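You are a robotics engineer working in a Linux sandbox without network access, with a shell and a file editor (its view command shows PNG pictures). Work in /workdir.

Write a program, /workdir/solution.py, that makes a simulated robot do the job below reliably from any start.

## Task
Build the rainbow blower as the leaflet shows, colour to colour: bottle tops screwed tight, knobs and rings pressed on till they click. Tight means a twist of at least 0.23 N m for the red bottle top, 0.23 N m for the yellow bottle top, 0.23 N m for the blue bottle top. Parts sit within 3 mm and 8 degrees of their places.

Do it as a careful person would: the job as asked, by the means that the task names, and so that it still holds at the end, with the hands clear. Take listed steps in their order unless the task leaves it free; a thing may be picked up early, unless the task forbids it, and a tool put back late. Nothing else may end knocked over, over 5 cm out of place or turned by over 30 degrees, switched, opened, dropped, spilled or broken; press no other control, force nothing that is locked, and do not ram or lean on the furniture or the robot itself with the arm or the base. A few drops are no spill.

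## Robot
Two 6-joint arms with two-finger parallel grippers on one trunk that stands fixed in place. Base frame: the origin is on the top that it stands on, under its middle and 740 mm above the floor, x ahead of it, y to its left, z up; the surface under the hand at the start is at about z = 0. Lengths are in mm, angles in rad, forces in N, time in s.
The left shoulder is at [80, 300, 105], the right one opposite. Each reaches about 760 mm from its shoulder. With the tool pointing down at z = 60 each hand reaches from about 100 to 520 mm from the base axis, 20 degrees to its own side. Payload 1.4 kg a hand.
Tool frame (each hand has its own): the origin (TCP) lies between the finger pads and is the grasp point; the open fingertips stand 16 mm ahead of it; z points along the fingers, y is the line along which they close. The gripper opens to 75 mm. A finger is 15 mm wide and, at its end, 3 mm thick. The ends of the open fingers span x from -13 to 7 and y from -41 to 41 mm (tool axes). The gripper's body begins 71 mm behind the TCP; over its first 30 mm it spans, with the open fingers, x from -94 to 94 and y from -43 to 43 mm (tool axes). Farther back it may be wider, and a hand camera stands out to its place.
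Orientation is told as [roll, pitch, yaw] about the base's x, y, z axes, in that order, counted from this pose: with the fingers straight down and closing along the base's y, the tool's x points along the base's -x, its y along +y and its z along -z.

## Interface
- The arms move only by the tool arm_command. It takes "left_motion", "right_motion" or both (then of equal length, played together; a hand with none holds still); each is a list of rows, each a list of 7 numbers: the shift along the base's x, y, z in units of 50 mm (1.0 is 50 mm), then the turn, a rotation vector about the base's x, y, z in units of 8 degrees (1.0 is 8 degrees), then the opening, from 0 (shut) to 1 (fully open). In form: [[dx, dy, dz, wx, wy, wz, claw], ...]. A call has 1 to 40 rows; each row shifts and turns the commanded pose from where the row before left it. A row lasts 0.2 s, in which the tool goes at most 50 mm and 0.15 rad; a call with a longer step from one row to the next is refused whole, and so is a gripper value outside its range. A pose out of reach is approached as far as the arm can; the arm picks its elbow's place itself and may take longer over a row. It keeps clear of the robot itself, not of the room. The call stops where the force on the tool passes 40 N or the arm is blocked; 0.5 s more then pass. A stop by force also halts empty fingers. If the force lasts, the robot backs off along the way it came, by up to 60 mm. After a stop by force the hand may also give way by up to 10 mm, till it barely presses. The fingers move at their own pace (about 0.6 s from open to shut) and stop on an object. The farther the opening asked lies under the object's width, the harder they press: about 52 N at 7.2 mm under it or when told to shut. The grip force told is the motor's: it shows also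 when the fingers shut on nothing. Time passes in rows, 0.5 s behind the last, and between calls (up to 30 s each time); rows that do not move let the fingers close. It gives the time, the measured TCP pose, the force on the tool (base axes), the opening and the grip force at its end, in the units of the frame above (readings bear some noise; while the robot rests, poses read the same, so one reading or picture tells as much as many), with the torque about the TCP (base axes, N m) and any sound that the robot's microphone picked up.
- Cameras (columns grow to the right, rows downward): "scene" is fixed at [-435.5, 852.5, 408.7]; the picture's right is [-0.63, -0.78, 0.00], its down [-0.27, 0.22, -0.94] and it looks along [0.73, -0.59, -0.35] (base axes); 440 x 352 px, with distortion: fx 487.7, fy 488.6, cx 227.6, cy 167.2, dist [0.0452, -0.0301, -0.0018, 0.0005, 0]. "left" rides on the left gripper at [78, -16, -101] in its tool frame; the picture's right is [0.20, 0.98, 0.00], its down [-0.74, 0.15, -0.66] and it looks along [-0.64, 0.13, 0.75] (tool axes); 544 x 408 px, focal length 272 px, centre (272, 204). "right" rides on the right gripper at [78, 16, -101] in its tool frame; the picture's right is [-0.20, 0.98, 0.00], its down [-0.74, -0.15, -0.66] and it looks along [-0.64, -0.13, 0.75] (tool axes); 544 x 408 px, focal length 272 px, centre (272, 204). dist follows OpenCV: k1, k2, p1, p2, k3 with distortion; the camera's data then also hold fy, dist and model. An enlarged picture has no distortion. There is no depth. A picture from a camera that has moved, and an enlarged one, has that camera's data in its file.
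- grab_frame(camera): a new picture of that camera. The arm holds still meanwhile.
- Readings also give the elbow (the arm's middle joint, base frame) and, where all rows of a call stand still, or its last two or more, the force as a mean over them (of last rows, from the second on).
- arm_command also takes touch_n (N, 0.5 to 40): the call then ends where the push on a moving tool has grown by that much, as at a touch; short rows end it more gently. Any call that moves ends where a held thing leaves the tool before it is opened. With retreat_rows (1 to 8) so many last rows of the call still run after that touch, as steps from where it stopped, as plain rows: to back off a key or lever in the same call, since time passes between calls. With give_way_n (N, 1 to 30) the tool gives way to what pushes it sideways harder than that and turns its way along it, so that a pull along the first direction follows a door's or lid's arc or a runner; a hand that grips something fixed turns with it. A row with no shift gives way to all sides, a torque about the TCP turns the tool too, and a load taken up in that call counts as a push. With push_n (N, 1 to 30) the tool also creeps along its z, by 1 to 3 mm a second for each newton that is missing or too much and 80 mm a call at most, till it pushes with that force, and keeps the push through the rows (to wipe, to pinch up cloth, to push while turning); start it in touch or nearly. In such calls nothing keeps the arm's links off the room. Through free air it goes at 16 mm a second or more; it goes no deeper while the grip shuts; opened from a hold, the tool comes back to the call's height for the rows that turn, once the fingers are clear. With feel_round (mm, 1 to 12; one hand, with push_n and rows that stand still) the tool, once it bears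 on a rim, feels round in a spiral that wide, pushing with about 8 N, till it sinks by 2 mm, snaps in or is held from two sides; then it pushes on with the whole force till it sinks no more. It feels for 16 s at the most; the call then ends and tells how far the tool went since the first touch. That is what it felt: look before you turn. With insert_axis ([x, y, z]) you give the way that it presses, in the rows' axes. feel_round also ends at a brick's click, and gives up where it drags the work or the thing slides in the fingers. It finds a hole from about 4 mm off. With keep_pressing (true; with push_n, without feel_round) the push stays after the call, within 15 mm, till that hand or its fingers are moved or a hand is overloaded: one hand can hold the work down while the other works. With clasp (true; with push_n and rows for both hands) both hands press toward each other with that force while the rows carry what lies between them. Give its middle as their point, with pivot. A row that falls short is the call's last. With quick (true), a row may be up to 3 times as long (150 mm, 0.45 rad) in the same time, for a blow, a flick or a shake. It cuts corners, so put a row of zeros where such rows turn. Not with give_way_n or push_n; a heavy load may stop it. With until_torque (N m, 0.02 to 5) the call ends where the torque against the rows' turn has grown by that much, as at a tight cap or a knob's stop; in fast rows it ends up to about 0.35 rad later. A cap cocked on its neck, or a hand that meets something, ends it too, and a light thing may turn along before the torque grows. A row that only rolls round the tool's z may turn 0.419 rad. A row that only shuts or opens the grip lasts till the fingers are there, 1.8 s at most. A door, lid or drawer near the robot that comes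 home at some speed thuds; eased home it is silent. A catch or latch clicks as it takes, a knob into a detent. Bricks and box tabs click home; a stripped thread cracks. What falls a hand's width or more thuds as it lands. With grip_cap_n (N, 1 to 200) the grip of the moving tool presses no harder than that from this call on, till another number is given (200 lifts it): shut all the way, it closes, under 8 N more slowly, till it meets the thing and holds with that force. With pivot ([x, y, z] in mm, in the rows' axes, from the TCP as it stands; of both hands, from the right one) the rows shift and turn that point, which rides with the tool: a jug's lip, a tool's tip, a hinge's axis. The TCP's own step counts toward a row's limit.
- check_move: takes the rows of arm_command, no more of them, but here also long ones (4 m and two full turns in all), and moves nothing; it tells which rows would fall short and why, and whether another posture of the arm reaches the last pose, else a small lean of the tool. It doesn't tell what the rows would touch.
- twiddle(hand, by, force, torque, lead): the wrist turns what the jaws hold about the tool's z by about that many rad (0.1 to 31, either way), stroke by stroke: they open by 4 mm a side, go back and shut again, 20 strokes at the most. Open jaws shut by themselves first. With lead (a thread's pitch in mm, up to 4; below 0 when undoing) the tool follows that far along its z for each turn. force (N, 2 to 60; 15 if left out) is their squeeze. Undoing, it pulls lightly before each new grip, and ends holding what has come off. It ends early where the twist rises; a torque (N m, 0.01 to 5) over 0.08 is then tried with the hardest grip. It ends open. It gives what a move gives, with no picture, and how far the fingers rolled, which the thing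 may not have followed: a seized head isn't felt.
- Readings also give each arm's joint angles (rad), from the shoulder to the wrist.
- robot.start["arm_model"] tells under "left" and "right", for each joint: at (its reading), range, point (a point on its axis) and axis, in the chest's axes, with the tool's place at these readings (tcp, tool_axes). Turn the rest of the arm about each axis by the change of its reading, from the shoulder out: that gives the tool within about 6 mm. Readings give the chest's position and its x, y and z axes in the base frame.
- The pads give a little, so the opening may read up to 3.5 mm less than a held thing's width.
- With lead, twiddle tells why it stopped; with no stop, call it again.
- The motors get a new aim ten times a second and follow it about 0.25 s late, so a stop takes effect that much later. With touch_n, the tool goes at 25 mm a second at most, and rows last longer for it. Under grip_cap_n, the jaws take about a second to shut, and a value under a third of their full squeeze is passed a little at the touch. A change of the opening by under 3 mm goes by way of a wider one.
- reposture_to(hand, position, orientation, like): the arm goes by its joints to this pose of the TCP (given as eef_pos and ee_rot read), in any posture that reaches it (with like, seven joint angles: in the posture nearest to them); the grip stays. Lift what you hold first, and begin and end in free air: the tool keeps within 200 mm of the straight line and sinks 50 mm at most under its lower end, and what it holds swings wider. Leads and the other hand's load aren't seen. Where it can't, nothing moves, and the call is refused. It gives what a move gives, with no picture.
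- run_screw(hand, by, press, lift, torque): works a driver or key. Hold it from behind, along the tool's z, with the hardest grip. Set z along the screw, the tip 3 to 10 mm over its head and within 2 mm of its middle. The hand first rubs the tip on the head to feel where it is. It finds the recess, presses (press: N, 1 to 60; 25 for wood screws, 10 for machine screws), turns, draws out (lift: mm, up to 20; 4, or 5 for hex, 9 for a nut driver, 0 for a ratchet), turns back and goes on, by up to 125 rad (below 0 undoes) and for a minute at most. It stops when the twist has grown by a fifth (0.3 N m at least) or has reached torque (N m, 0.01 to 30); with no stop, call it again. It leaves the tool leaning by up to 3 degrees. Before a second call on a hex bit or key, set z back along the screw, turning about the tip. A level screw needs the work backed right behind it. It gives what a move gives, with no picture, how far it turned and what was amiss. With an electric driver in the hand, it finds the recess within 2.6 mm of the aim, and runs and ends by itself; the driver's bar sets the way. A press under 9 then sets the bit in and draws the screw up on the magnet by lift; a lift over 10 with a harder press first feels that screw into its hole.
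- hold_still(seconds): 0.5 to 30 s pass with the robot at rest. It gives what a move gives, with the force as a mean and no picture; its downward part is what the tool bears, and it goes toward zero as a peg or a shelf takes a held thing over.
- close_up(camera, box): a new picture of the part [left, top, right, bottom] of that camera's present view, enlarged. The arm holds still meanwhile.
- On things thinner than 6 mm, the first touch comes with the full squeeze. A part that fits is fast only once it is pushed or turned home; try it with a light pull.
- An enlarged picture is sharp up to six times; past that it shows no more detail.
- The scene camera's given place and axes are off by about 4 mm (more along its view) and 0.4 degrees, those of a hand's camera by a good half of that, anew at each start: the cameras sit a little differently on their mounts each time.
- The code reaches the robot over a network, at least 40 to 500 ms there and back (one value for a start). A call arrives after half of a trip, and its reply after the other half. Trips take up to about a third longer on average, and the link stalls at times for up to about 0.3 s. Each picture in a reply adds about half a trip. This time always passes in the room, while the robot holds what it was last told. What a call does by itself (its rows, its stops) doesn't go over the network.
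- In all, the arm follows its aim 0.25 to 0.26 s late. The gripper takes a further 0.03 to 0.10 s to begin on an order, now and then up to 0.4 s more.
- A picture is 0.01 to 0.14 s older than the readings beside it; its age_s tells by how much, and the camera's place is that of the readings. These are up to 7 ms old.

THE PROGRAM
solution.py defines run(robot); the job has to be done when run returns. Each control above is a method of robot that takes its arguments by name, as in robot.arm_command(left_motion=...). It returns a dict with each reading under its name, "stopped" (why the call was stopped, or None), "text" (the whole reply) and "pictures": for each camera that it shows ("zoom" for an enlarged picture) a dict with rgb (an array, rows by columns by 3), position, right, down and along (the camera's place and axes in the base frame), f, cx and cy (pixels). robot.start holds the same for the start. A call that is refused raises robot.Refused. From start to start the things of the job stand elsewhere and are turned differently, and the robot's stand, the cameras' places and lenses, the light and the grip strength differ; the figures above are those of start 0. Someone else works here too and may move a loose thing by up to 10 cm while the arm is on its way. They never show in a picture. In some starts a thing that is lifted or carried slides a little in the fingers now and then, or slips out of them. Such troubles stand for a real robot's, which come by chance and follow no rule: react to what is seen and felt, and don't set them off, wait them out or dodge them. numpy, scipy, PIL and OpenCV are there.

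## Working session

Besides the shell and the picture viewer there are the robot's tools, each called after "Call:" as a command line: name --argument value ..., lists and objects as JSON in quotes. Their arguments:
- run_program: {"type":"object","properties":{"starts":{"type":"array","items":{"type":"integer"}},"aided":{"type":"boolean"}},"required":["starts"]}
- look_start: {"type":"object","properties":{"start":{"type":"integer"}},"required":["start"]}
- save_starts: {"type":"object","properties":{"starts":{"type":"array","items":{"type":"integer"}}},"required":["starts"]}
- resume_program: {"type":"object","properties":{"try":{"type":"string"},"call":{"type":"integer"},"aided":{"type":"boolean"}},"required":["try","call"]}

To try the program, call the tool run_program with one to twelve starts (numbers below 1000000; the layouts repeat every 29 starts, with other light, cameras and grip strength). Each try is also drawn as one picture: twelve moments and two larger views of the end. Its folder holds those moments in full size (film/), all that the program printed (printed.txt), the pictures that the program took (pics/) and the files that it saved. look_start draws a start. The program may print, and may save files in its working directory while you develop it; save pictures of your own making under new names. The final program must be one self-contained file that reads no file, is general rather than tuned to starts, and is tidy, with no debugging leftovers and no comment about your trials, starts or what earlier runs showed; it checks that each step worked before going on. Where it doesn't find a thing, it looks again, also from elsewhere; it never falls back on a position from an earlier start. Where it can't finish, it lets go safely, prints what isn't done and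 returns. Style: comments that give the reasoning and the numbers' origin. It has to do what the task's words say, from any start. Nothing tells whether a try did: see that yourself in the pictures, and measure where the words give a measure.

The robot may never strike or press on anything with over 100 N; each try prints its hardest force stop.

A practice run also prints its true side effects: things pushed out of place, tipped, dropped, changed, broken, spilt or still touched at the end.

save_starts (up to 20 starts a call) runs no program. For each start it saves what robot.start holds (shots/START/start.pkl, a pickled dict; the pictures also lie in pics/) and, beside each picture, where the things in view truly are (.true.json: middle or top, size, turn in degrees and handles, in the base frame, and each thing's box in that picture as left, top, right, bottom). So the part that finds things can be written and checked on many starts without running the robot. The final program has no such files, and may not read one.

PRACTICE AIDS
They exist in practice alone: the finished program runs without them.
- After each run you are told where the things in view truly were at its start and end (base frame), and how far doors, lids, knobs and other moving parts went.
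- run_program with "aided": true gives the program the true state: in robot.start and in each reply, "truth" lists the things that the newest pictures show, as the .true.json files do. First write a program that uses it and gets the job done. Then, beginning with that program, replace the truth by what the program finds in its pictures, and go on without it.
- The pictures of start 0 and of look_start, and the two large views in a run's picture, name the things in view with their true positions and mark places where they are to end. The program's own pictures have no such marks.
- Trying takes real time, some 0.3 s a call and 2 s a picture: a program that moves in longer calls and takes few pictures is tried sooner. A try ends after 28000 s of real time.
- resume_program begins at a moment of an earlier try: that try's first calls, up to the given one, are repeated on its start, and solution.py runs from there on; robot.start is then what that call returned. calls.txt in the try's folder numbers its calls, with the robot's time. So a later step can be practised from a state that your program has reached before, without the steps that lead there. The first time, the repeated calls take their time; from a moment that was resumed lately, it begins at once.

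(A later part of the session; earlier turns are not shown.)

```bash
cd /workdir && cat src/50_world.py
```

```text
# ---------------------------------------------------------------------------------------------
# The map, and the arms' reading errors
# ---------------------------------------------------------------------------------------------

# From one pose to the next a joint's play (most in the first and last) changes its error by:
JOINT_PLAY = np.array([0.17, 0.08, 0.08, 0.1, 0.1, 0.2]) * DEG


class Mark:
    """Something that stood upright and still through several views: x, y, z and heading."""

    def __init__(self, thing):
        self.state = np.r_[thing.place[:2], 0., heading(thing.pose)]
        self.height_doubt = 5. if thing.kind == 'bottle' else 0.2     # it may stand in the holder

    @property
    def pose(self):
        return shift(*self.state[:3]) @ about(Z, self.state[3])


def add_sighting(view, mark, thing, fit, offset=np.eye(4)):
    """Keeps a fitted pose in the camera's frame, where later corrections don't change it."""
    turn = np.kron(np.eye(2), view.axes)
    doubt = np.linalg.inv(turn.T @ fit.certainty @ turn + np.diag([1e-4] * 3 + [1.] * 3))
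    doubt += np.diag([0.3, 0.3, 0.6, 0.1 * DEG, 0.1 * DEG, 0.1 * DEG]) ** 2     # the shapes' own error
    view.sightings.append((mark, offset, inverse(view.pose) @ thing.pose,
                           np.linalg.cholesky(np.linalg.inv(doubt)).T))


def calibrate(arms, views, tolerances=(4, 4)):
    """Finds the reading errors and the marks' places with which all sightings agree best.

    tolerances: for each round, how many mm a sighting may be off and still count half."""
    views = [view for view in views if view.sightings]
    marks = list({id(s[0]): s[0] for view in views for s in view.sightings}.values())
    size = len(ERROR_SIZE)
    first = {id(item): size * i for i, item in enumerate(arms)}
    first.update({id(mark): size * len(arms) + 4 * i for i, mark in enumerate(marks)})
    prior = 1 / np.concatenate([ERROR_SIZE] * len(arms) + [[1e3, 1e3, m.height_doubt, 10] for m in marks]) ** 2
    trials = np.vstack([np.zeros(size), np.diag(ERROR_SIZE) / 100])
    for tolerance in tolerances:
        matrix = np.diag(prior)
        vector = -prior * np.concatenate([arm.error for arm in arms] + [m.state * [0, 0, 1, 0] for m in marks])
        for view in views:
            cameras = view.arm.camera(view.read, view.arm.error + trials)
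            camera, sway = cameras[0], gap(cameras[0], cameras[1:]).T / (ERROR_SIZE / 100)
            turn = np.kron(np.eye(2), camera[:3, :3])
            slopes, misses, plays = [], [], []
            for mark, offset, local, root in view.sightings:
                seen, due = camera @ local, mark.pose @ offset
                miss, way = gap(seen, due), seen[:3, 3] - camera[:3, 3]
                whiten = root @ turn.T / np.hypot(1, norm(np.cross(miss[:3], unit(way))) / tolerance) ** 2
                lever = np.eye(6)
                lever[:3, 3:] = np.cross(way, np.eye(3))
                slope = np.zeros((6, len(prior)))
                a, m = first[id(view.arm)], first[id(mark)]
                slope[:, a:a + size] = lever @ sway
                slope[:3, m:m + 3] = -np.eye(3)
                slope[:, m + 3] = -np.r_[np.cross([0, 0, 1], due[:3, 3] - mark.state[:3]), 0, 0, 1]
                slopes.append(whiten @ slope)
                misses.append(whiten @ miss)
                plays.append(whiten @ lever @ sway[:, :6] * JOINT_PLAY)
            slope, play = np.vstack(slopes), np.vstack(plays)
            weighted = np.linalg.solve(np.eye(len(play)) + play @ play.T, slope).T
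            matrix += weighted @ slope
            vector += weighted @ np.concatenate(misses)
        step = np.linalg.solve(matrix, vector)
        for arm in arms:
            arm.set_error(arm.error + step[first[id(arm)]:][:size])
        for mark in marks:
            mark.state = mark.state + step[first[id(mark)]:][:4]


def groups(spots, radius):
    """Sorts (view, thing, fit) entries into groups that lie together, the best attested first."""
    def worth(group):
        return sum(fit.support ** 3 * min(fit.count, 60) for _, _, fit in group)
    spots, result = list(spots), []
    while spots:
        group = max(([s for s in spots if norm((s[1].place - seed[1].place)[:2]) < radius]
                     for seed in spots), key=worth)
        spots = [s for s in spots if s not in group]
        result.append(group)
    return result


def middle_of(group):
    return np.median([thing.place for _, thing, _ in group], axis=0)


def box_through(places, radius):
    """The box pose that suits most of the fittings found, {(fitting, colour): place}, or None."""
    model = np.array([on_box(*key)[:2, 3] for key in places])
    seen = np.array([place[:2] for place in places.values()])
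    best, most = None, 2.
    for i in range(len(seen)):
        for j in range(i):
            (a, b), (c, d) = seen[i] - seen[j], model[i] - model[j]
            pose = about(Z, np.arctan2(b, a) - np.arctan2(d, c))
            pose[:2, 3] = (seen[i] + seen[j] - pose[:2, :2] @ (model[i] + model[j])) / 2
            votes = (1 / (1 + (norm(model @ pose[:2, :2].T + pose[:2, 3] - seen) / radius) ** 4)).sum()
            if votes > most:
                best, most = pose, votes
    return best


class Solid:
    """A block (three half sizes) or an upright drum (radius and half height) to keep clear of."""

    def __init__(self, pose, half):
        self.pose, self.half = pose, np.array(half, float)

    def distance(self, points):
        local = abs((points - self.pose[:3, 3]) @ self.pose[:3, :3])
        if len(self.half) == 2:
            local = np.stack([np.hypot(local[..., X], local[..., Y]), local[..., Z]], -1)
        beyond = local - self.half
        return norm(np.maximum(beyond, 0)) + np.minimum(beyond.max(-1), 0)


def solids_of(thing):
    if thing.kind == 'box':
        nipple = Solid(thing.pose @ shift(BOX_HALF[X] + 10, BOX_MIDDLE[Y], 16), (10, 5, 5))
        return [Solid(thing.pose @ shift(*BOX_MIDDLE), BOX_HALF), nipple] + [
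            Solid(thing.pose @ on_box(fitting, colour) @ shift(z=7), (radius, 7))
            for fitting, radius in (('socket', 18.3), ('spindle', 4)) for colour in COLOURS]
    return [Solid(thing.pose @ shift(z=(foot + top) / 2), (radius, (top - foot) / 2))
            for radius, foot, top in BODIES[thing.kind]]


class World:
    """Both arms and everything on the table."""

    def __init__(self, robot):
        self.robot = robot
        self.arms = [Arm(robot, side) for side in FOOT]
        self.views = []                    # the whole pictures that serve the calibration
        self.box, self.parts, self.furniture = None, [], []
        self.sides = None                  # the table's ends in y
        self.cells = None                  # points all over the table ...
        self.unsure = None                 # ... and how likely each is to hide a missing part

    @property
    def things(self):
        return [self.box, *self.parts] if self.box else []

    def look(self, arm):
        return View(arm, self.robot.grab_frame(camera=arm.side)['pictures'][arm.side])

    def enlarge(self, view, point, across):
        """A close-up, that many mm across, around a point that the view shows."""
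        size = view.size * np.clip(across * view.focal / view.depth(point) / view.size[1], 1 / 5, 0.9)
        corner = np.clip(view.project(point) - size / 2, 0, view.size - size)
        box = [int(v) for v in (*corner, *(corner + size))]
        return View(view.arm, self.robot.close_up(camera=view.arm.side, box=box)['pictures']['zoom'], view)

    def recalibrate(self, tolerances=(3,)):
        calibrate(self.arms, self.views, tolerances)

    def map_parts(self, rounds):
        """Finds box and upright parts in the views, and calibrates the arms by them.

        Each round names how far heights and places may still be wrong."""
        for slack, radius in rounds:
            spots = {}
            for view in self.views:
                view.sightings = []
                for thing, fit in spot_upright(view, slack):
                    spots.setdefault((thing.kind, thing.colour), []).append((view, thing, fit))
            found = {key: groups(entries, radius) for key, entries in spots.items()}
            pose = box_through({key: middle_of(found[key][0]) for key in found if key[0] not in KINDS},
                               radius / 2)
            if pose is None:
                raise Trouble('the air box was not seen')
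            self.box, self.parts = Thing('box', None, pose), []
            self.box.mark = Mark(self.box)
            for key, candidates in found.items():
                for group in candidates[:3 if key[0] == 'valve' else 1]:
                    if key[0] in KINDS:
                        part = Thing(*key, shift(*middle_of(group)))
                        part.mark = Mark(part)
                        self.parts.append(part)
                    for view, thing, fit in group:
                        if key[0] in KINDS:
                            add_sighting(view, part.mark, thing, fit)
                        else:
                            thing.pose = thing.pose @ about(Z, heading(pose) - heading(thing.pose))
                            add_sighting(view, self.box.mark, thing, fit, on_box(*key))
            self.recalibrate(np.geomspace(radius * 0.7, 3, 4))
            for view in self.views:
                view.locate()
            for thing in self.things:
                thing.pose = thing.mark.pose

    def map_furniture(self):
        """Finds the table's sides, the leaflet and the wooden holder in a plan of the views."""
        cell = 4.
        plan = np.moveaxis(np.mgrid[-80:840:cell, -1000:1000:cell], 0, -1)

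        def share(test, height):
            points = np.dstack([plan, np.full(plan.shape[:2], height)])
            seen, passed = np.zeros((2,) + plan.shape[:2])
            for view in self.views:
                pixels = view.project(points)
                shown = view.shows(pixels) & (view.depth(points) > 50) & (norm(points - view.eye) < 750)
                rgb = view.sample(pixels)
                seen += shown
                passed += shown & test(*tints(rgb), rgb[..., 0] / view.mat)
            return passed / np.maximum(seen, 1)

        def tidy(mask, width):
            return cv2.morphologyEx(np.uint8(mask), cv2.MORPH_OPEN, np.ones((width, width), np.uint8))

        mat = tidy(share(is_mat, 0.) > 0.24, 3)
        sides = plan[0, mat.sum(0) * cell > 150, Y]
        self.sides = sides.min(), sides.max()
        self.cells = np.mgrid[20:620:30, sides.min():sides.max():30, 10:11].reshape(3, -1).T
        self.unsure = 0.1 + np.prod([1 - 0.8 * view.clearness(self.cells) for view in self.views], axis=0)
        self.furniture = [Solid(shift(400, y, 0), (900, 100, 900)) for y in (sides.min() - 100, sides.max() + 100)]
        # The leaflet's foot is where the mat gives way to paper; above it the sheet leans back.
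        paper = share(lambda a, b, bright: (a > -0.1) & (a < 0.2) & (abs(b) < 0.3) & (bright > 0.9), 0.) > 0.5
        hidden = tidy(cv2.morphologyEx(np.uint8(paper), cv2.MORPH_CLOSE, np.ones((9, 9), np.uint8))
                      & (mat == 0) & (plan[..., X] > 450), 7)
        foot = np.array([plan[row, column] for column, row in enumerate(hidden.argmax(0))
                         if 0 < plan[row, column, X] < 700 and sides.min() + 50 < plan[row, column, Y] < sides.max() - 50])
        if len(foot) > 25:
            lines = [(slope, np.median(foot[:, X] - slope * foot[:, Y])) for slope in np.arange(-0.3, 0.3, 0.01)]
            on_line = [abs(foot[:, X] - slope * foot[:, Y] - x) < 6 for slope, x in lines]
            best = max(range(len(lines)), key=lambda i: on_line[i].sum())
            (slope, x), ends = lines[best], np.percentile(foot[on_line[best], Y], [2, 98])
            self.furniture.append(Solid(shift(x + slope * ends.mean(), ends.mean()) @ about(Z, -np.arctan(slope))
                                        @ about(Y, 15 * DEG) @ shift(60, 0, 130), (62, np.ptp(ends) / 2 + 20, 155)))
        wood = share(lambda a, b, _: (a > 0.15) & (a < 0.7) & (b < -0.25) & (b > -1) & (b > -2.6 * a), 21.) > 0.55
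        wood = tidy(cv2.morphologyEx(np.uint8(wood), cv2.MORPH_CLOSE, np.ones((7, 7), np.uint8)), 5)
        count, numbers = cv2.connectedComponents(wood)
        for number in range(1, count):
            (x, y), size, turn = cv2.minAreaRect(np.float32(plan[numbers == number]))
            if 120 < max(size) < 320 and min(size) < 100 and x > 0 and sides.min() < y < sides.max():
                self.furniture.append(Solid(shift(x, y, 10.5) @ about(Z, turn * DEG),
                                            (size[0] / 2 + 2, size[1] / 2 + 2, 10.5)))

    def move_box(self, pose):
        """Keeps the box flat on the table, and takes along what is on it."""
        self.box.pose = shift(*pose[:2, 3]) @ about(Z, heading(pose))
        for part in self.parts:
            if part.seat is not None:
                part.pose = self.box.pose @ part.seat

    def others(self, view, *these):
        """All things but these, with held ones where the hand has them."""
        for arm in self.arms:
            if arm.held:
                arm.held.pose = (view.hand_pose if arm is view.arm else arm.pose) @ arm.grasp
        return [thing for thing in self.things if thing not in these]

    def sight_box(self, view, afresh=False):
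        """The box's pose as this view has it, or None. What is fixed to it counts as part of it."""
        fixed = [part for part in self.parts if part.fast and part.kind in ('knob', 'bottle', 'ring')]
        box = self.box.at(self.box.pose)
        box.tubes = np.vstack([box.tubes] + [tubes_of(p.kind, p.colour, p.seat[:3, 3]) for p in fixed])
        if afresh:                         # as far as someone may have moved it, and a little more
            x, y, turn = np.mgrid[-120:121:5, -120:121:5, -30:31:3].reshape(3, -1)
            box.pose = best_cover(view, box, box.pose @ shift(x, y) @ about(Z, turn * DEG))
        guess = box.pose
        fit = Fit([view], box, self.others(view, self.box, *fixed), [5, 5, 3, 0.01, 0.01, 0.03], (10, 6, 3, 2))
        note('box', fit.support, fit.count, gap(guess, box.pose) / [1, 1, 1, DEG, DEG, DEG])
        if fit.support < 0.45 or fit.count < 60:
            return None
        self.move_box(box.pose)
        return box.pose

    def sight(self, view, part, guesses, doubt):
        """The part's pose as a close-up has it, or None if it is near none of the guesses."""
        others = self.others(view, part)
        zoom = self.enlarge(view, part.at(guesses[0]).paint_middle, 2.2 * BULK[part.kind][0] + 40)
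        best, support = None, 0.55
        for guess in guesses:
            seen = part.at(guess)
            fit = Fit([zoom], seen, others, doubt, (8, 4, 2, 1))
            note('sight', str(part), fit.support, fit.count, gap(part.pose, seen.pose) / [1, 1, 1, DEG, DEG, DEG])
            if fit.support > support and fit.count > 14:
                best, support = seen.pose, fit.support
            if support > 0.8:
                break
        return best

    def follow_moves(self, view):
        """Follows upright parts that someone has put elsewhere, as far as the view shows them."""
        known, unseen = set(), []
        for part in self.others(view, self.box):
            guess, near = part.at(part.pose), view.near(part, self.things)
            loose = part.seat is None and part is not view.arm.held
            match = slide_onto(view, guess, near) if loose else Match(view, guess, near)
            if not loose or (match.score > 0.4 and norm(guess.place - part.place) < view.blur(part.place)):
                known |= {(part.colour, number) for number in match.numbers}
            else:
                unseen.append(part)
        for thing, fit in spot_upright(view, 4, known):
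            alike = [part for part in unseen if (part.kind, part.colour) == (thing.kind, thing.colour)
                     and norm(part.place - thing.place) < 130]
            if alike and fit.count > 15:
                part = min(alike, key=lambda part: norm(part.place - thing.place))
                unseen.remove(part)
                if norm(part.place - thing.place) > view.blur(part.place):
                    note('moved', str(part), thing.place - part.place, fit.support, fit.count)
                    part.pose = shift(*thing.place[:2], thing.place[Z] * (thing.place[Z] > 4))

    def missing(self):
        """Kind and colour of each part of the kit that isn't on the map."""
        kit = [(kind, WHITE if kind == 'valve' else colour) for kind in KINDS for colour in COLOURS]
        return list(Counter(kit) - Counter((part.kind, part.colour) for part in self.parts))

    def lose(self, part):
        """Takes a part off the map; it is to be looked for around its last place."""
        self.parts.remove(part)
        self.suspect(part.middle, 90)

    def suspect(self, place, radius):
        self.unsure += 5 * np.exp(-(norm(self.cells[:, :2] - place[:2]) / radius) ** 2)

    def suspect_strays(self):
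        """Leads the search to where the views show a missing part's colour."""
        for colour in {colour for _, colour in self.missing()}:
            for view in self.views:
                for patch in self.strays(view, colour):
                    self.suspect(view.on_level(patch.mean(0), 25.), 50)

    def over_box(self, point):
        return (abs(apply(inverse(self.box.pose), point) - BOX_MIDDLE)[:2] < np.add(BOX_HALF[:2], 10)).all()

    def strays(self, view, colour):
        """The patches of a colour that nothing on the map accounts for, the largest first."""
        mask = view.patches(colour) > 0
        pixels = np.argwhere(mask)[:, ::-1]
        for thing in self.others(view):
            grown, margin = thing.at(thing.pose), view.blur(thing.place) / 4
            if thing.colour in (colour, None):
                grown.tubes = thing.tubes[np.isin(thing.tubes[:, 6], (colour, UNSURE))]
                grown.tubes[:, 2:6] += margin * np.array([-1, 1, -1, 1])
                grown.tubes[:, 2] = np.maximum(grown.tubes[:, 2], 0)
                pixels = pixels[np.isinf(grown.meet(view.eye, view.rays(pixels))[0])]
        mask[:] = False
        mask[pixels[:, 1], pixels[:, 0]] = True
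        count, numbers, sizes, middles = cv2.connectedComponentsWithStats(np.uint8(mask))
        patches = []
        for number in np.argsort(-sizes[1:, 4]) + 1:
            place = view.on_level(middles[number], 15.)
            area = sizes[number, 4] * (view.depth(place) / view.focal) ** 2      # in square mm
            if (sizes[number, 4] > 40 and 110 < area < 6000 and norm(place - view.eye) < 520
                    and (view.on_mat(place, 25) or self.over_box(place))):
                patches.append(np.argwhere(numbers == number)[:, ::-1])
        return patches

    def find_missing(self, view):
        """Examines stray patches in close-ups, and maps the missing parts among them."""
        for colour in {colour for _, colour in self.missing()}:
            for patch in self.strays(view, colour)[:3]:
                wanted = [Thing(kind, hue, np.eye(4)) for kind, hue in self.missing() if hue == colour]
                if not wanted:
                    break
                place = view.on_level(patch.mean(0), 25.)
                zoom = self.enlarge(view, place, 40 + 1.5 * max(BULK[part.kind].max() for part in wanted))
                patch = min(self.strays(zoom, colour), default=None,
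                            key=lambda pixels: norm(pixels.mean(0) - zoom.project(place)) / len(pixels))
                if patch is None:
                    continue
                on_box_top = self.over_box(zoom.on_level(patch.mean(0), BOX_TOP + 10))
                levels = (0., BOX_TOP) if on_box_top else (0.,)
                worth, pose, part = max(((*spot_anyhow(zoom, part, patch, self.others(zoom), levels), part)
                                         for part in wanted), key=lambda entry: entry[0])
                if worth > 1.3:
                    part.pose = pose
                    self.parts.append(part)

    def solids(self, without=()):
        pole = Solid(shift(z=300), (50, 300))
        return [pole, *self.furniture] + [solid for thing in self.things if thing not in without
                                          for solid in solids_of(thing)]
```

```bash
cd /workdir && cat src/60_plan.py; sed -n 1,260p src/70_build.py
```

```text
# ---------------------------------------------------------------------------------------------
# Planning
# ---------------------------------------------------------------------------------------------

# The arm as balls (x, y, z, radius) in the frames of its links; a finger's y counts from its pad.
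FINGER_BALLS = np.array([(x, radius - 0.5, z, radius) for z, radius, along in (
    (-14, 2, (-5, -1, 3)), (-6, 2.8, (-4, 4, 11)), (4, 3.5, (-4, 8, 20)), (15, 5, (-2, 14, 30)),
    (30, 7.5, (0, 22, 44)), (44, 10, (3, 33, 62)), (60, 12.5, (5, 30, 56, 82))) for x in along], float)
HAND_BALLS = np.array([(x, y, 74, 18) for x in (12, 45, 78) for y in (-28, 0, 28)]
                      + [(44, 0, z, 32) for z in (105, 140, 175)] + [(-15, 0, 112, 14)], float)
LINK_BALLS = (np.array([(0, 0, z, 41) for z in (264, 215, 160, 105, 50)] + [(0, 0, -5, 50)], float),
              np.array([(0, 0, z, 40) for z in (50, 105, 160, 210, 252)], float),
              np.array([(25, 0, -30, 36), (60, 0, -62, 40)], float))
FOOT_PLATE = (35, 109, 58)       # half sizes of the space over it that the robot keeps its hands out of
PARKED = (0, 220, 330, 0, 0)
TRANSIT_ROOM = 22.       # a moving arm sways and cuts corners by a centimetre or so


def upright(side, swing, reach, height, lean, roll):
    """Joints for a wrist at that swing, reach and height, with the fingers leaning outward."""
    return joints_for(side, shift(*FOOT[side]) @ about(Z, swing) @ shift(reach, 0, height)
                      @ about(Y, -np.asarray(lean)) @ about(Z, roll) @ shift(*-WRIST))


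def viewpoint(arm, swing, reach, height, lean, roll):
    """The same in degrees, as told for the left arm and mirrored for the right."""
    sign = np.sign(FOOT[arm.side][Y])
    return upright(arm.side, sign * swing * DEG, reach, height, lean * DEG, sign * roll * DEG)


def backed_off(hand, way):
    """The hand that far up, as steeply as it can go with a part still between its open pads."""
    across = hand[..., :3, Y]
    return shift(*(way * unit([0, 0, 1] - across[..., 2:] * across)).T) @ hand


def balls(arm, joints, opening, load=None):
    """Centres and radii of the balls that make up the arm: fingers first, the shoulder last."""
    upper, fore, pitch, _, hand = arm.links_at(joints)
    finger = FINGER_BALLS + [0, opening / 2, 0, 0]
    side = np.sign(arm.mount[Y, 3])
    riders = [finger, finger * [1, -1, 1, 1], HAND_BALLS, [(-84, 17 * side, 108, 22), (-48, 9 * side, 110, 14)]]
    if load is not None:
        riders.append(load)
    groups_ = ((hand, np.vstack(riders)), (pitch, LINK_BALLS[2]), (fore, LINK_BALLS[1]), (upper, LINK_BALLS[0]))
    return (np.concatenate([apply(link, group[:, :3]) for link, group in groups_], -2),
            np.concatenate([group[:, 3] for _, group in groups_]))


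def load_balls(arm):
    """The held part as balls in the hand frame."""
    if arm.held is None:
        return None
    load = []
    for radius, foot, top in BODIES[arm.held.kind]:
        size = min(radius, (top - foot) / 2) + 2
        centres = apply(arm.grasp, CIRCLE[::6] * (radius - size + 3) + [0, 0, (foot + top) / 2])
        load += [(*centre, size) for centre in centres]
    return np.array(load)


class Planner:
    def __init__(self, world):
        self.world = world
        self.random = np.random.default_rng(0)
        self.latest = []                   # arm and joints at the end of the latest route
        self.shunned = []                  # those of them where a trouble followed

    def room(self, arm, joints, opening, without=(), loaded=False, table=0., alone=False):
        """The arm's least distance from everything, for each row of joint angles.

        table: how many mm more than they are the fingers count as being above what's under them."""
        centres, radii = balls(arm, joints, opening, load_balls(arm) if loaded else None)
        fingers = np.arange(len(radii)) < 2 * len(FINGER_BALLS)
        raised = centres + np.outer(fingers, [0, 0, table])
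        room = raised[..., Z].copy()
        low, high = centres.min((0, 1)) - 90, centres.max((0, 1)) + 90
        for solid in self.world.solids((*without, arm.held)):
            middle = solid.pose[:3, 3]
            if norm(np.clip(middle, low, high) - middle) < norm(solid.half):
                room = np.minimum(room, solid.distance(raised))
        other = self.other(arm)
        theirs, their_radii = balls(other, viewpoint(other, *PARKED) if alone else other.read, other.opening)
        for centre, radius in zip(theirs[their_radii > 12], their_radii[their_radii > 12] + 5):
            if ((centre > low) & (centre < high)).all():
                room = np.minimum(room, norm(centres - centre) - radius)
        # The robot itself halts the hand near its upper arm and both foot plates. That limit is
        # known to 6 mm and harmless to meet, so within those 6 mm a pose is only discouraged.
        hand, upper = slice(len(radii) - sum(map(len, LINK_BALLS))), slice(-len(LINK_BALLS[0]), None)
        limits = [(norm(centres[:, hand, None] - centres[:, None, upper]) - radii[upper]).min(-1)]
        limits += [Solid(shift(*foot), FOOT_PLATE).distance(centres[:, hand]) for foot in FOOT.values()]
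        limit = (np.min(limits, axis=0) - radii[hand]).min(-1)
        return np.minimum((room - radii)[:, :-1].min(-1), np.maximum(limit, (limit + 6) / 2))

    def other(self, arm):
        return next(other for other in self.world.arms if other is not arm)

    def route(self, arm, goal):
        """Corners in joint space from where the arm is to the goal, clear of everything.

        The shortest way through lifted ends and random upright poses is checked leg by leg; a
        leg that is too tight is made dearer, till the shortest way needs no more checks."""
        opening, self.latest = max(arm.opening, arm.claw * FULL_OPENING), [(arm, goal)]
        ends = np.array([arm.read, goal])
        end_poses = arm.pose_at(ends)
        end_room = self.room(arm, ends, opening, loaded=True)
        lifted = arm.joints_at(shift(z=np.array([25, 50, 80, 110, 150]))[:, None] @ end_poses).reshape(-1, 6)
        low = [ends[:, 0].min() - 0.3, 200, 270, 0, max(ends[:, 5].min() - 0.6, -1.9)]
        high = [ends[:, 0].max() + 0.3, 470, 440, 0.6, min(ends[:, 5].max() + 0.6, 1.9)]
        stops = np.vstack([lifted, upright(arm.side, *self.random.uniform(low, high, (150, 5)).T)])
        stops = np.vstack([ends, stops[joint_room(stops) > 0.03]])
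        stops = stops[np.r_[True, True, self.room(arm, stops[2:], opening, loaded=True) > min(8, *end_room)]]
        cost = norm((stops[:, None] - stops) * [400, 350, 300, 220, 200, 130]) + 50
        checked = np.eye(len(stops), dtype=bool)
        for _ in range(300):
            before = dijkstra(cost, indices=1, return_predecessors=True)[1]
            path = [0]
            while path[-1] != 1:
                path.append(before[path[-1]])
            legs = [(a, b) for a, b in zip(path, path[1:]) if not checked[a, b]]
            if not legs:
                if sum(cost[a, b] for a, b in zip(path, path[1:])) < 1e5:
                    return list(stops[path[1:]])
                break
            for a, b in legs:
                way = np.linspace(stops[a], stops[b], int(cost[a, b] / 12) + 2)
                away = norm(arm.pose_at(way)[:, None, :3, 3] - end_poses[:, :3, 3])
                wanted = np.minimum(TRANSIT_ROOM, (end_room - 1 + 0.25 * away).min(-1))
                room = self.room(arm, way, opening, loaded=True)
                short = max(0, (wanted - room).max())
                cost[a, b] = cost[b, a] = cost[a, b] + 5 * short ** 2 + 1e5 * (room < np.minimum(wanted, 6)).any()
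                checked[a, b] = checked[b, a] = True
        raise Trouble(f'the {arm.side} arm has no free way')

    def stances(self, arm, pose, grasp, opening, without, lift):
        """Rates the ways to have a part at a pose, all round its axis: (hand poses, costs).

        grasp: the part's pose in the hand frame. lift: how far the hand must be able to rise."""
        hands = pose @ about(Z, TURNS) @ inverse(grasp)
        joints = arm.joints_at(np.array([hands, backed_off(hands, lift)]))
        slack = joint_room(joints).min(0)
        cost = np.full(len(TURNS), np.inf)
        fit = (slack > 0.07) & (abs(hands[:, Z, Y]) < 0.55)
        if fit.any():
            fit[fit] = self.room(arm, joints[0, fit], opening, without, alone=True) > 0
        if fit.any():
            room = self.room(arm, joints[:, fit].reshape(-1, 6), opening, without, table=8., alone=True)
            room = room.reshape(2, -1).min(0)
            cost[fit] = (np.where(room > 1.5, 16 / np.clip(room, 1, 12), np.inf) + 0.15 / np.minimum(slack[fit], 0.25)
                         + 0.4 * joints[0, fit, 5] ** 2 + 0.5 * joints[0, fit, 0] ** 2
                         + 8 * hands[fit, Z, Y] ** 2)         # best with the pads side by side
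            for which, there in self.shunned:
                cost[fit] += 4 * (which is arm) * np.exp(-(norm(joints[1, fit] - there) / 0.4) ** 2)
        return hands, cost

    def strokes(self, arm, pose, grasp, without, lift):
        """Rates the ways to begin a clockwise turn of a part: (hand poses, costs, free angles)."""
        hands, cost = self.stances(arm, pose, grasp, FULL_OPENING, without, 8.)
        free = np.isfinite(cost) & (cost < 9)
        spans = (np.cumprod([np.roll(free, k) for k in range(len(TURNS))], axis=0).sum(0) - 1) * TURNS[1]
        begin = np.isfinite(self.stances(arm, pose, grasp, FULL_OPENING, without, lift)[1]) & (spans > 40 * DEG)
        return hands, np.where(begin, 3 + 1.5 * (210 * DEG - spans), np.inf), spans

    def spots(self, part, near, count):
        """Free places on the table in easy reach, the roomiest and nearest to a point first."""
        low, high = self.world.sides
        places = np.mgrid[160:520:20, low + 80:high - 80:20, 0:1].reshape(3, -1).T
        room = np.min([solid.distance(places + [0, 0, 8]) for solid in self.world.solids((part,))], axis=0)
        room -= BULK[part.kind][0]
        reach = np.min([norm(places - foot) for foot in FOOT.values()], axis=0)
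        cost = norm(places[:, :2] - near[:2]) / 5 - np.minimum(room, 60) + np.maximum(abs(reach - 320) - 100, 0)
        cost[room < 10] = np.inf
        found = []
        while len(found) < count and np.isfinite(cost.min()):
            found.append(places[cost.argmin()])
            cost[norm(places - found[-1]) < 50] = np.inf
        return found

    def lookout(self, arm, points, weights):
        """The free viewpoint that shows most of these points' weight: (that much, joints)."""
        swing, reach, lean, roll = np.mgrid[-100:101:20, 230:411:60, 0:21:20, -105:106:35].reshape(4, -1)
        joints = upright(arm.side, swing * DEG, reach, 340, lean * DEG, roll * DEG)
        joints = joints[joint_room(joints) > 0.05]
        # The first view stands in for all: the fingers are always in the same part of the picture.
        first = next(view for view in self.world.views if view.arm is arm)
        gains = np.array([first.clearness(apply(first.hand_pose @ inverse(hand), points)) @ weights
                          for hand in arm.pose_at(joints)])
        gains *= self.room(arm, joints, FULL_OPENING, loaded=True, alone=True) > 15
        gains *= 1 - 0.03 * norm(joints - arm.read)
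        return gains.max(), joints[gains.argmax()]


# ---------------------------------------------------------------------------------------------
# Building
# ---------------------------------------------------------------------------------------------

# Viewpoints: swing, wrist's reach and height, lean, roll. They keep the fingertips 140 mm up, and
# vary every joint so that its error can be told from the others'.
VIEWPOINTS = [(0, 410, 350, 20, 0), (0, 380, 335, 8, 50), (0, 290, 330, 0, 105), (-50, 290, 330, 0, 100),
              (-50, 410, 350, 18, 45), (-50, 340, 325, 0, -10), (-50, 300, 330, 0, -100),
              (-10, 280, 330, 0, -100), (-20, 380, 355, 12, -45), PARKED]
OUTER_VIEWPOINTS = [(35, 340, 325, 0, 10), (45, 260, 330, 0, 80), PARKED]

PINCH = np.array([-1., 0., -12.])          # a held part's axis runs through this point of the hand
# Angles between the fingers and a part's axis. Below 0 the camera looks too nearly along that axis
# for joining, but such a grasp fetches a part out from under the arm's own shoulder.
LEANS = np.array([-28, -15, 0, 8, 15, 22, 30, 38]) * DEG
TUMBLED_LEANS = np.array([-105, -90, -75, -60, 0, 15, 30, 38, 45, 55, 62, 75, 90, 105]) * DEG
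SELF_RIGHTING = 28 * DEG                   # let go at this tilt, all but a bottle top fall back upright
# Fingertips' height above the part's foot (so that they clear its seat), the width between the
# pads, the opening on the way down and for letting go, and the squeeze in N.
Grip = namedtuple('Grip', 'tips width opening release squeeze')
GRIPS = {'knob': Grip(5., 23.5, 42., 34., 40.), 'valve': Grip(17.5, 14., 36., 21., 25.),
         'bottle': Grip(56., 52.8, 73., 73., 40.), 'pad': Grip(5., 52., 70., 64., 20.),
         'ring': Grip(6., 60., 75., 74., 40.)}
# Height of a part's foot over the box's top where it clears everything (a bottle top's neck passes
# over the valve's stem), where it meets its seat's rim, where it rests once it is in, and where it
# is home; and the most push that it gets there, in N.
Seat = namedtuple('Seat', 'clear rim rest home push')
SEATS = {'knob': Seat(12., 12., 0., 0., 20.), 'valve': Seat(14., 14., 0., 0., 4.),
         'bottle': Seat(28., 14., 9., 3., 5.), 'pad': Seat(87., 87., 81., 81., 4.),
         'ring': Seat(94., 94., 77., 77., 20.)}
CLICKING = ('knob', 'ring')
HOVER = 35.
# How far a guess may be off, in shift and turn: for a part on the table, one that has tumbled,
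# one in the fingers, and one in its seat.
STANDING, TUMBLED = [5, 5, 2, 0.01, 0.01, 0.01], [5, 5, 4, 0.1, 0.1, 0.1]
HELD, SEATED = [3, 3, 3, 0.05, 0.05, 0.05], [1.5, 1.5, 3, 0.05, 0.05, 0.05]
# Ways in which a part can slide in the fingers, the least first: across the camera's line of
# sight (along it the fit follows by itself), and round the line between the pads.
SLIDES = [shift(*PINCH + way * np.array([0.8, 0, 0.6])) @ about(Y, turn * DEG) @ shift(*-PINCH)
          for way, turn in sorted(((way, turn) for way in (0, -4, 4, -8, 8) for turn in (0, -12, 12, -24, 24)),
                                  key=lambda slide: np.hypot(slide[0], slide[1] / 3))]
SCREW_PUSH = 13.                           # N; its friction keeps the light box from turning along
TIGHT = 0.46                               # N m: twice what is asked, as friction adds up to 0.15
THREAD, PITCH = 720 * DEG, 3.              # a bottle top's turn from rest to home, and mm per turn


def grasp_for(kind, lean):
    """The part's pose in the hand frame, when the fingers lean that much from its axis."""
    lowest_corner = 4 * np.cos(lean) + 6 * abs(np.sin(lean))          # of the fingertip, under PINCH
    return shift(*PINCH) @ about(Y, lean) @ shift(z=-GRIPS[kind].tips - lowest_corner)


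def lean_of(grasp):
    return np.arctan2(grasp[X, Z], grasp[Z, Z])


def seat_for(kind, colour, height):
    return on_box('spindle' if kind == 'knob' else 'socket', colour) @ shift(z=height)


def stood_at(pose, seat):
    """The pose moved onto the seat's origin and axis, without a turn about that axis."""
    return make_pose(with_axis(pose, seat[:3, Z])[:3, :3], seat[:3, 3])


def is_upright(part):
    return tilt(part.pose) < 10 * DEG


def come_to_rest(part, pose):
    """The pose in which a part ends up when it is let go on the table."""
    return shift(*part.at(pose).middle[:2]) if tilt(pose) < 1.5 * SELF_RIGHTING else pose


def ways_to_rest(part, spots, tipped):
    """Poses for putting a part down: upright on each spot; if it is tipped, also aslant or lying."""
    angles = (SELF_RIGHTING, 90 * DEG)[part.kind == 'bottle':] if tipped else ()
    return [shift(*spot) for spot in spots] + [part.lying(angle, towards, spot) for angle in angles
                                               for spot in spots[:3] for towards in TURNS[::6]]


# A way to take a part: what it costs, with which arm, the part's pose in the hand, the hand's pose,
# and where the part has to be put down on its way (None if it can go straight to its seat).
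Move = namedtuple('Move', 'cost arm grasp hand relay', defaults=(None,) * 4)


def cheapest(moves):
    return min(moves, key=lambda move: move.cost, default=Move(np.inf))


class Builder:
    def __init__(self, robot):
        self.robot = robot
        self.world = World(robot)
        self.planner = Planner(self.world)
        self.turned = dict.fromkeys(COLOURS, 0.)       # how far each bottle top is screwed in

    # ----- Looking -----

    def visit(self, arm, stops, aside=0):
        views = []
        for swing, *rest in stops:
            arm.travel([viewpoint(arm, swing + aside, *rest)])
            views.append(self.world.look(arm))
        return views

    def survey(self):
        """Maps the table from above, and calibrates the arms on the way."""
        world = self.world
        for arm in world.arms:
            views = [View(arm, self.robot.start['pictures'][arm.side]), *self.visit(arm, VIEWPOINTS)]
            find_mount(arm, views)
            note('mount', arm.side, arm.mount[:3, 3] - arm.told_mount[:3, 3])
            for view in views:
                view.locate()
            world.views += views
        rough = ((40, 60), (12, 20))
        try:
            world.map_parts(rough)
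        except Trouble:
            for arm in world.arms:
                world.views += self.visit(arm, VIEWPOINTS, aside=15)
            world.map_parts(rough)
        world.map_furniture()
        for arm, side in zip(world.arms, world.sides[::-1]):
            if abs(side) > 640:            # the outer viewpoints need that much table
                world.views += self.visit(arm, OUTER_VIEWPOINTS)
        world.map_parts(((6, 12),))
        world.map_furniture()
        world.suspect_strays()
        note('map', len(world.parts), [f'{p} {p.place.round()}' for p in world.parts])

    def peek(self, arms, points, weights):
        """A view from where one of the arms sees these points best; None if there is little to see."""
        gain, joints, arm = max(((*self.planner.lookout(arm, points, weights), arm) for arm in arms),
                                key=lambda lookout: lookout[0])
        note('peek', arm.side, gain, joints)
        if gain < 1.5:
            return None
        self.go(arm, arm.pose_at(joints))
        return self.world.look(arm)

    def search(self):
        """Looks over the table for missing parts, the likeliest places first."""
        world = self.world
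        for _ in range(14):
            view = world.missing() and self.peek(world.arms, world.cells, world.unsure)
            if not view:
                break
            world.unsure *= 1 - 0.8 * view.clearness(world.cells)
            world.sight_box(view)
            world.follow_moves(view)
            world.find_missing(view)

    def box_in(self, view):
        """The box's pose in a view. If it isn't there, it is looked for from above."""
        pose = self.world.sight_box(view)
        if pose is not None:
            return pose
        self.rise(view.arm, 50)
        around = apply(self.world.box.pose, np.mgrid[-150:151:50, -110:71:45, 32:33].reshape(3, -1).T)
        weights = np.ones(len(around))
        for _ in range(3):
            view = self.peek([view.arm], around, weights)
            if view is None or self.world.sight_box(view, afresh=True) is not None:
                break
            weights *= 1 - 0.7 * view.clearness(around)
        raise Trouble('the air box was not where it had been')

    def check_grasp(self, arm, view):
        """Measures how the part lies in the fingers; it may have slid."""
        guesses = [view.hand_pose @ slide @ arm.grasp for slide in SLIDES]
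        seen = self.world.sight(view, arm.held, guesses, HELD)
        if seen is not None:
            arm.grasp = inverse(view.hand_pose) @ seen
        return seen is not None

    # ----- Choosing -----

    def puts(self, arm, part, grasp, goal, joining):
        """Rates the hand poses that have the part at the goal."""
        seat = SEATS[part.kind]
        lift = seat.clear - seat.rest + 20 if joining else HOVER
        if joining and part.kind == 'bottle':
            return self.planner.strokes(arm, goal, grasp, (part,), lift)[:2]
        return self.planner.stances(arm, goal, grasp, GRIPS[part.kind].release, (part,), lift)

    def takes(self, part):
        """Each arm's best way to take the part with each lean."""
        moves = []
        for arm in self.world.arms:
            for lean in LEANS if is_upright(part) else TUMBLED_LEANS:
                grasp = grasp_for(part.kind, lean)
                hands, cost = self.planner.stances(arm, part.pose, grasp, GRIPS[part.kind].opening, (part,), HOVER)
                cost += 6 * (np.arccos(hands[:, Z, Z].clip(-1, 1)) - 12 * DEG) ** 2
                moves.append(Move(cost.min(), arm, grasp, hands[cost.argmin()]))
        return [move for move in moves if np.isfinite(move.cost)]

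    def bring(self, part, takes, goal, joining):
        """The take with which the part gets to the goal most cheaply."""
        return cheapest(take._replace(cost=take.cost + self.puts(take.arm, part, take.grasp, goal, joining)[1].min())
                        for take in takes if not joining or 0 <= lean_of(take.grasp) < 47 * DEG)

    def way(self, part, seat, relays):
        """The first move of a good way to the seat, with the part put down that often at most.

        It is put down upright, for the other arm or a better grasp; one that has tumbled may also
        be laid down pointing another way, from which the wrist can stand it up."""
        takes, there = self.takes(part), part.pose
        best = self.bring(part, takes, seat, True)
        if not relays or not takes:
            return best
        spots = self.planner.spots(part, (seat[:3, 3] + [330, 0, 0]) * [0.5, 0.2, 0], 5)
        for rest in ways_to_rest(part, spots, tilt(there) > 60 * DEG):
            move = self.bring(part, takes, rest, False)
            if move.cost < best.cost:
                part.pose = come_to_rest(part, rest)
                cost = move.cost + 2 + self.way(part, seat, relays - 1).cost
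                part.pose = there
                best = cheapest([best, move._replace(cost=cost, relay=rest)])
            if best.relay is not None and best.cost < 6 + 9 * relays:
                break
        return best

    def choose(self, kind, colour):
        """Which part to take for that place, and how."""
        parts = [part for part in self.world.parts
                 if part.kind == kind and part.seat is None and part.colour in (colour, WHITE)]
        if not parts:
            self.world.unsure += 0.3       # so that the next search goes over everything again
            raise Trouble('it has not been found')
        seat = self.world.box.pose @ seat_for(kind, colour, SEATS[kind].rest)
        for relays in range(3):
            moves = {part: self.way(part, seat, relays) for part in parts}
            part = min(parts, key=lambda part: moves[part].cost)
            if moves[part].cost < 13 + 17 * relays:       # an easy take and put cost about 5
                break
        move = moves[part]
        if not np.isfinite(move.cost):
            raise Trouble('neither arm can get it to its place')
        note('choose', move.cost, move.arm.side, round(tilt(move.grasp) / DEG), part.place, None if move.relay is None else move.relay[:3, 2:].T)
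        return part, move

    # ----- Moving parts about -----

    def go(self, arm, pose):
        self.park(self.planner.other(arm))
        arm.travel(self.planner.route(arm, arm.joints_at(pose)))

    def park(self, arm):
        goal = viewpoint(arm, *PARKED)
        if abs(arm.read - goal).max() > 0.1:
            arm.travel(self.planner.route(arm, goal))

    def rise(self, arm, height):
        """Up by that much, or as far as the arm gets."""
        poses = np.array([shift(z=lift) @ arm.pose if arm.held else backed_off(arm.pose, lift)
                          for lift in np.linspace(0, height, 8)[1:]])
        within = joint_room(arm.joints_at(poses)) > 0.01
        if within[0] and height > 1:
```

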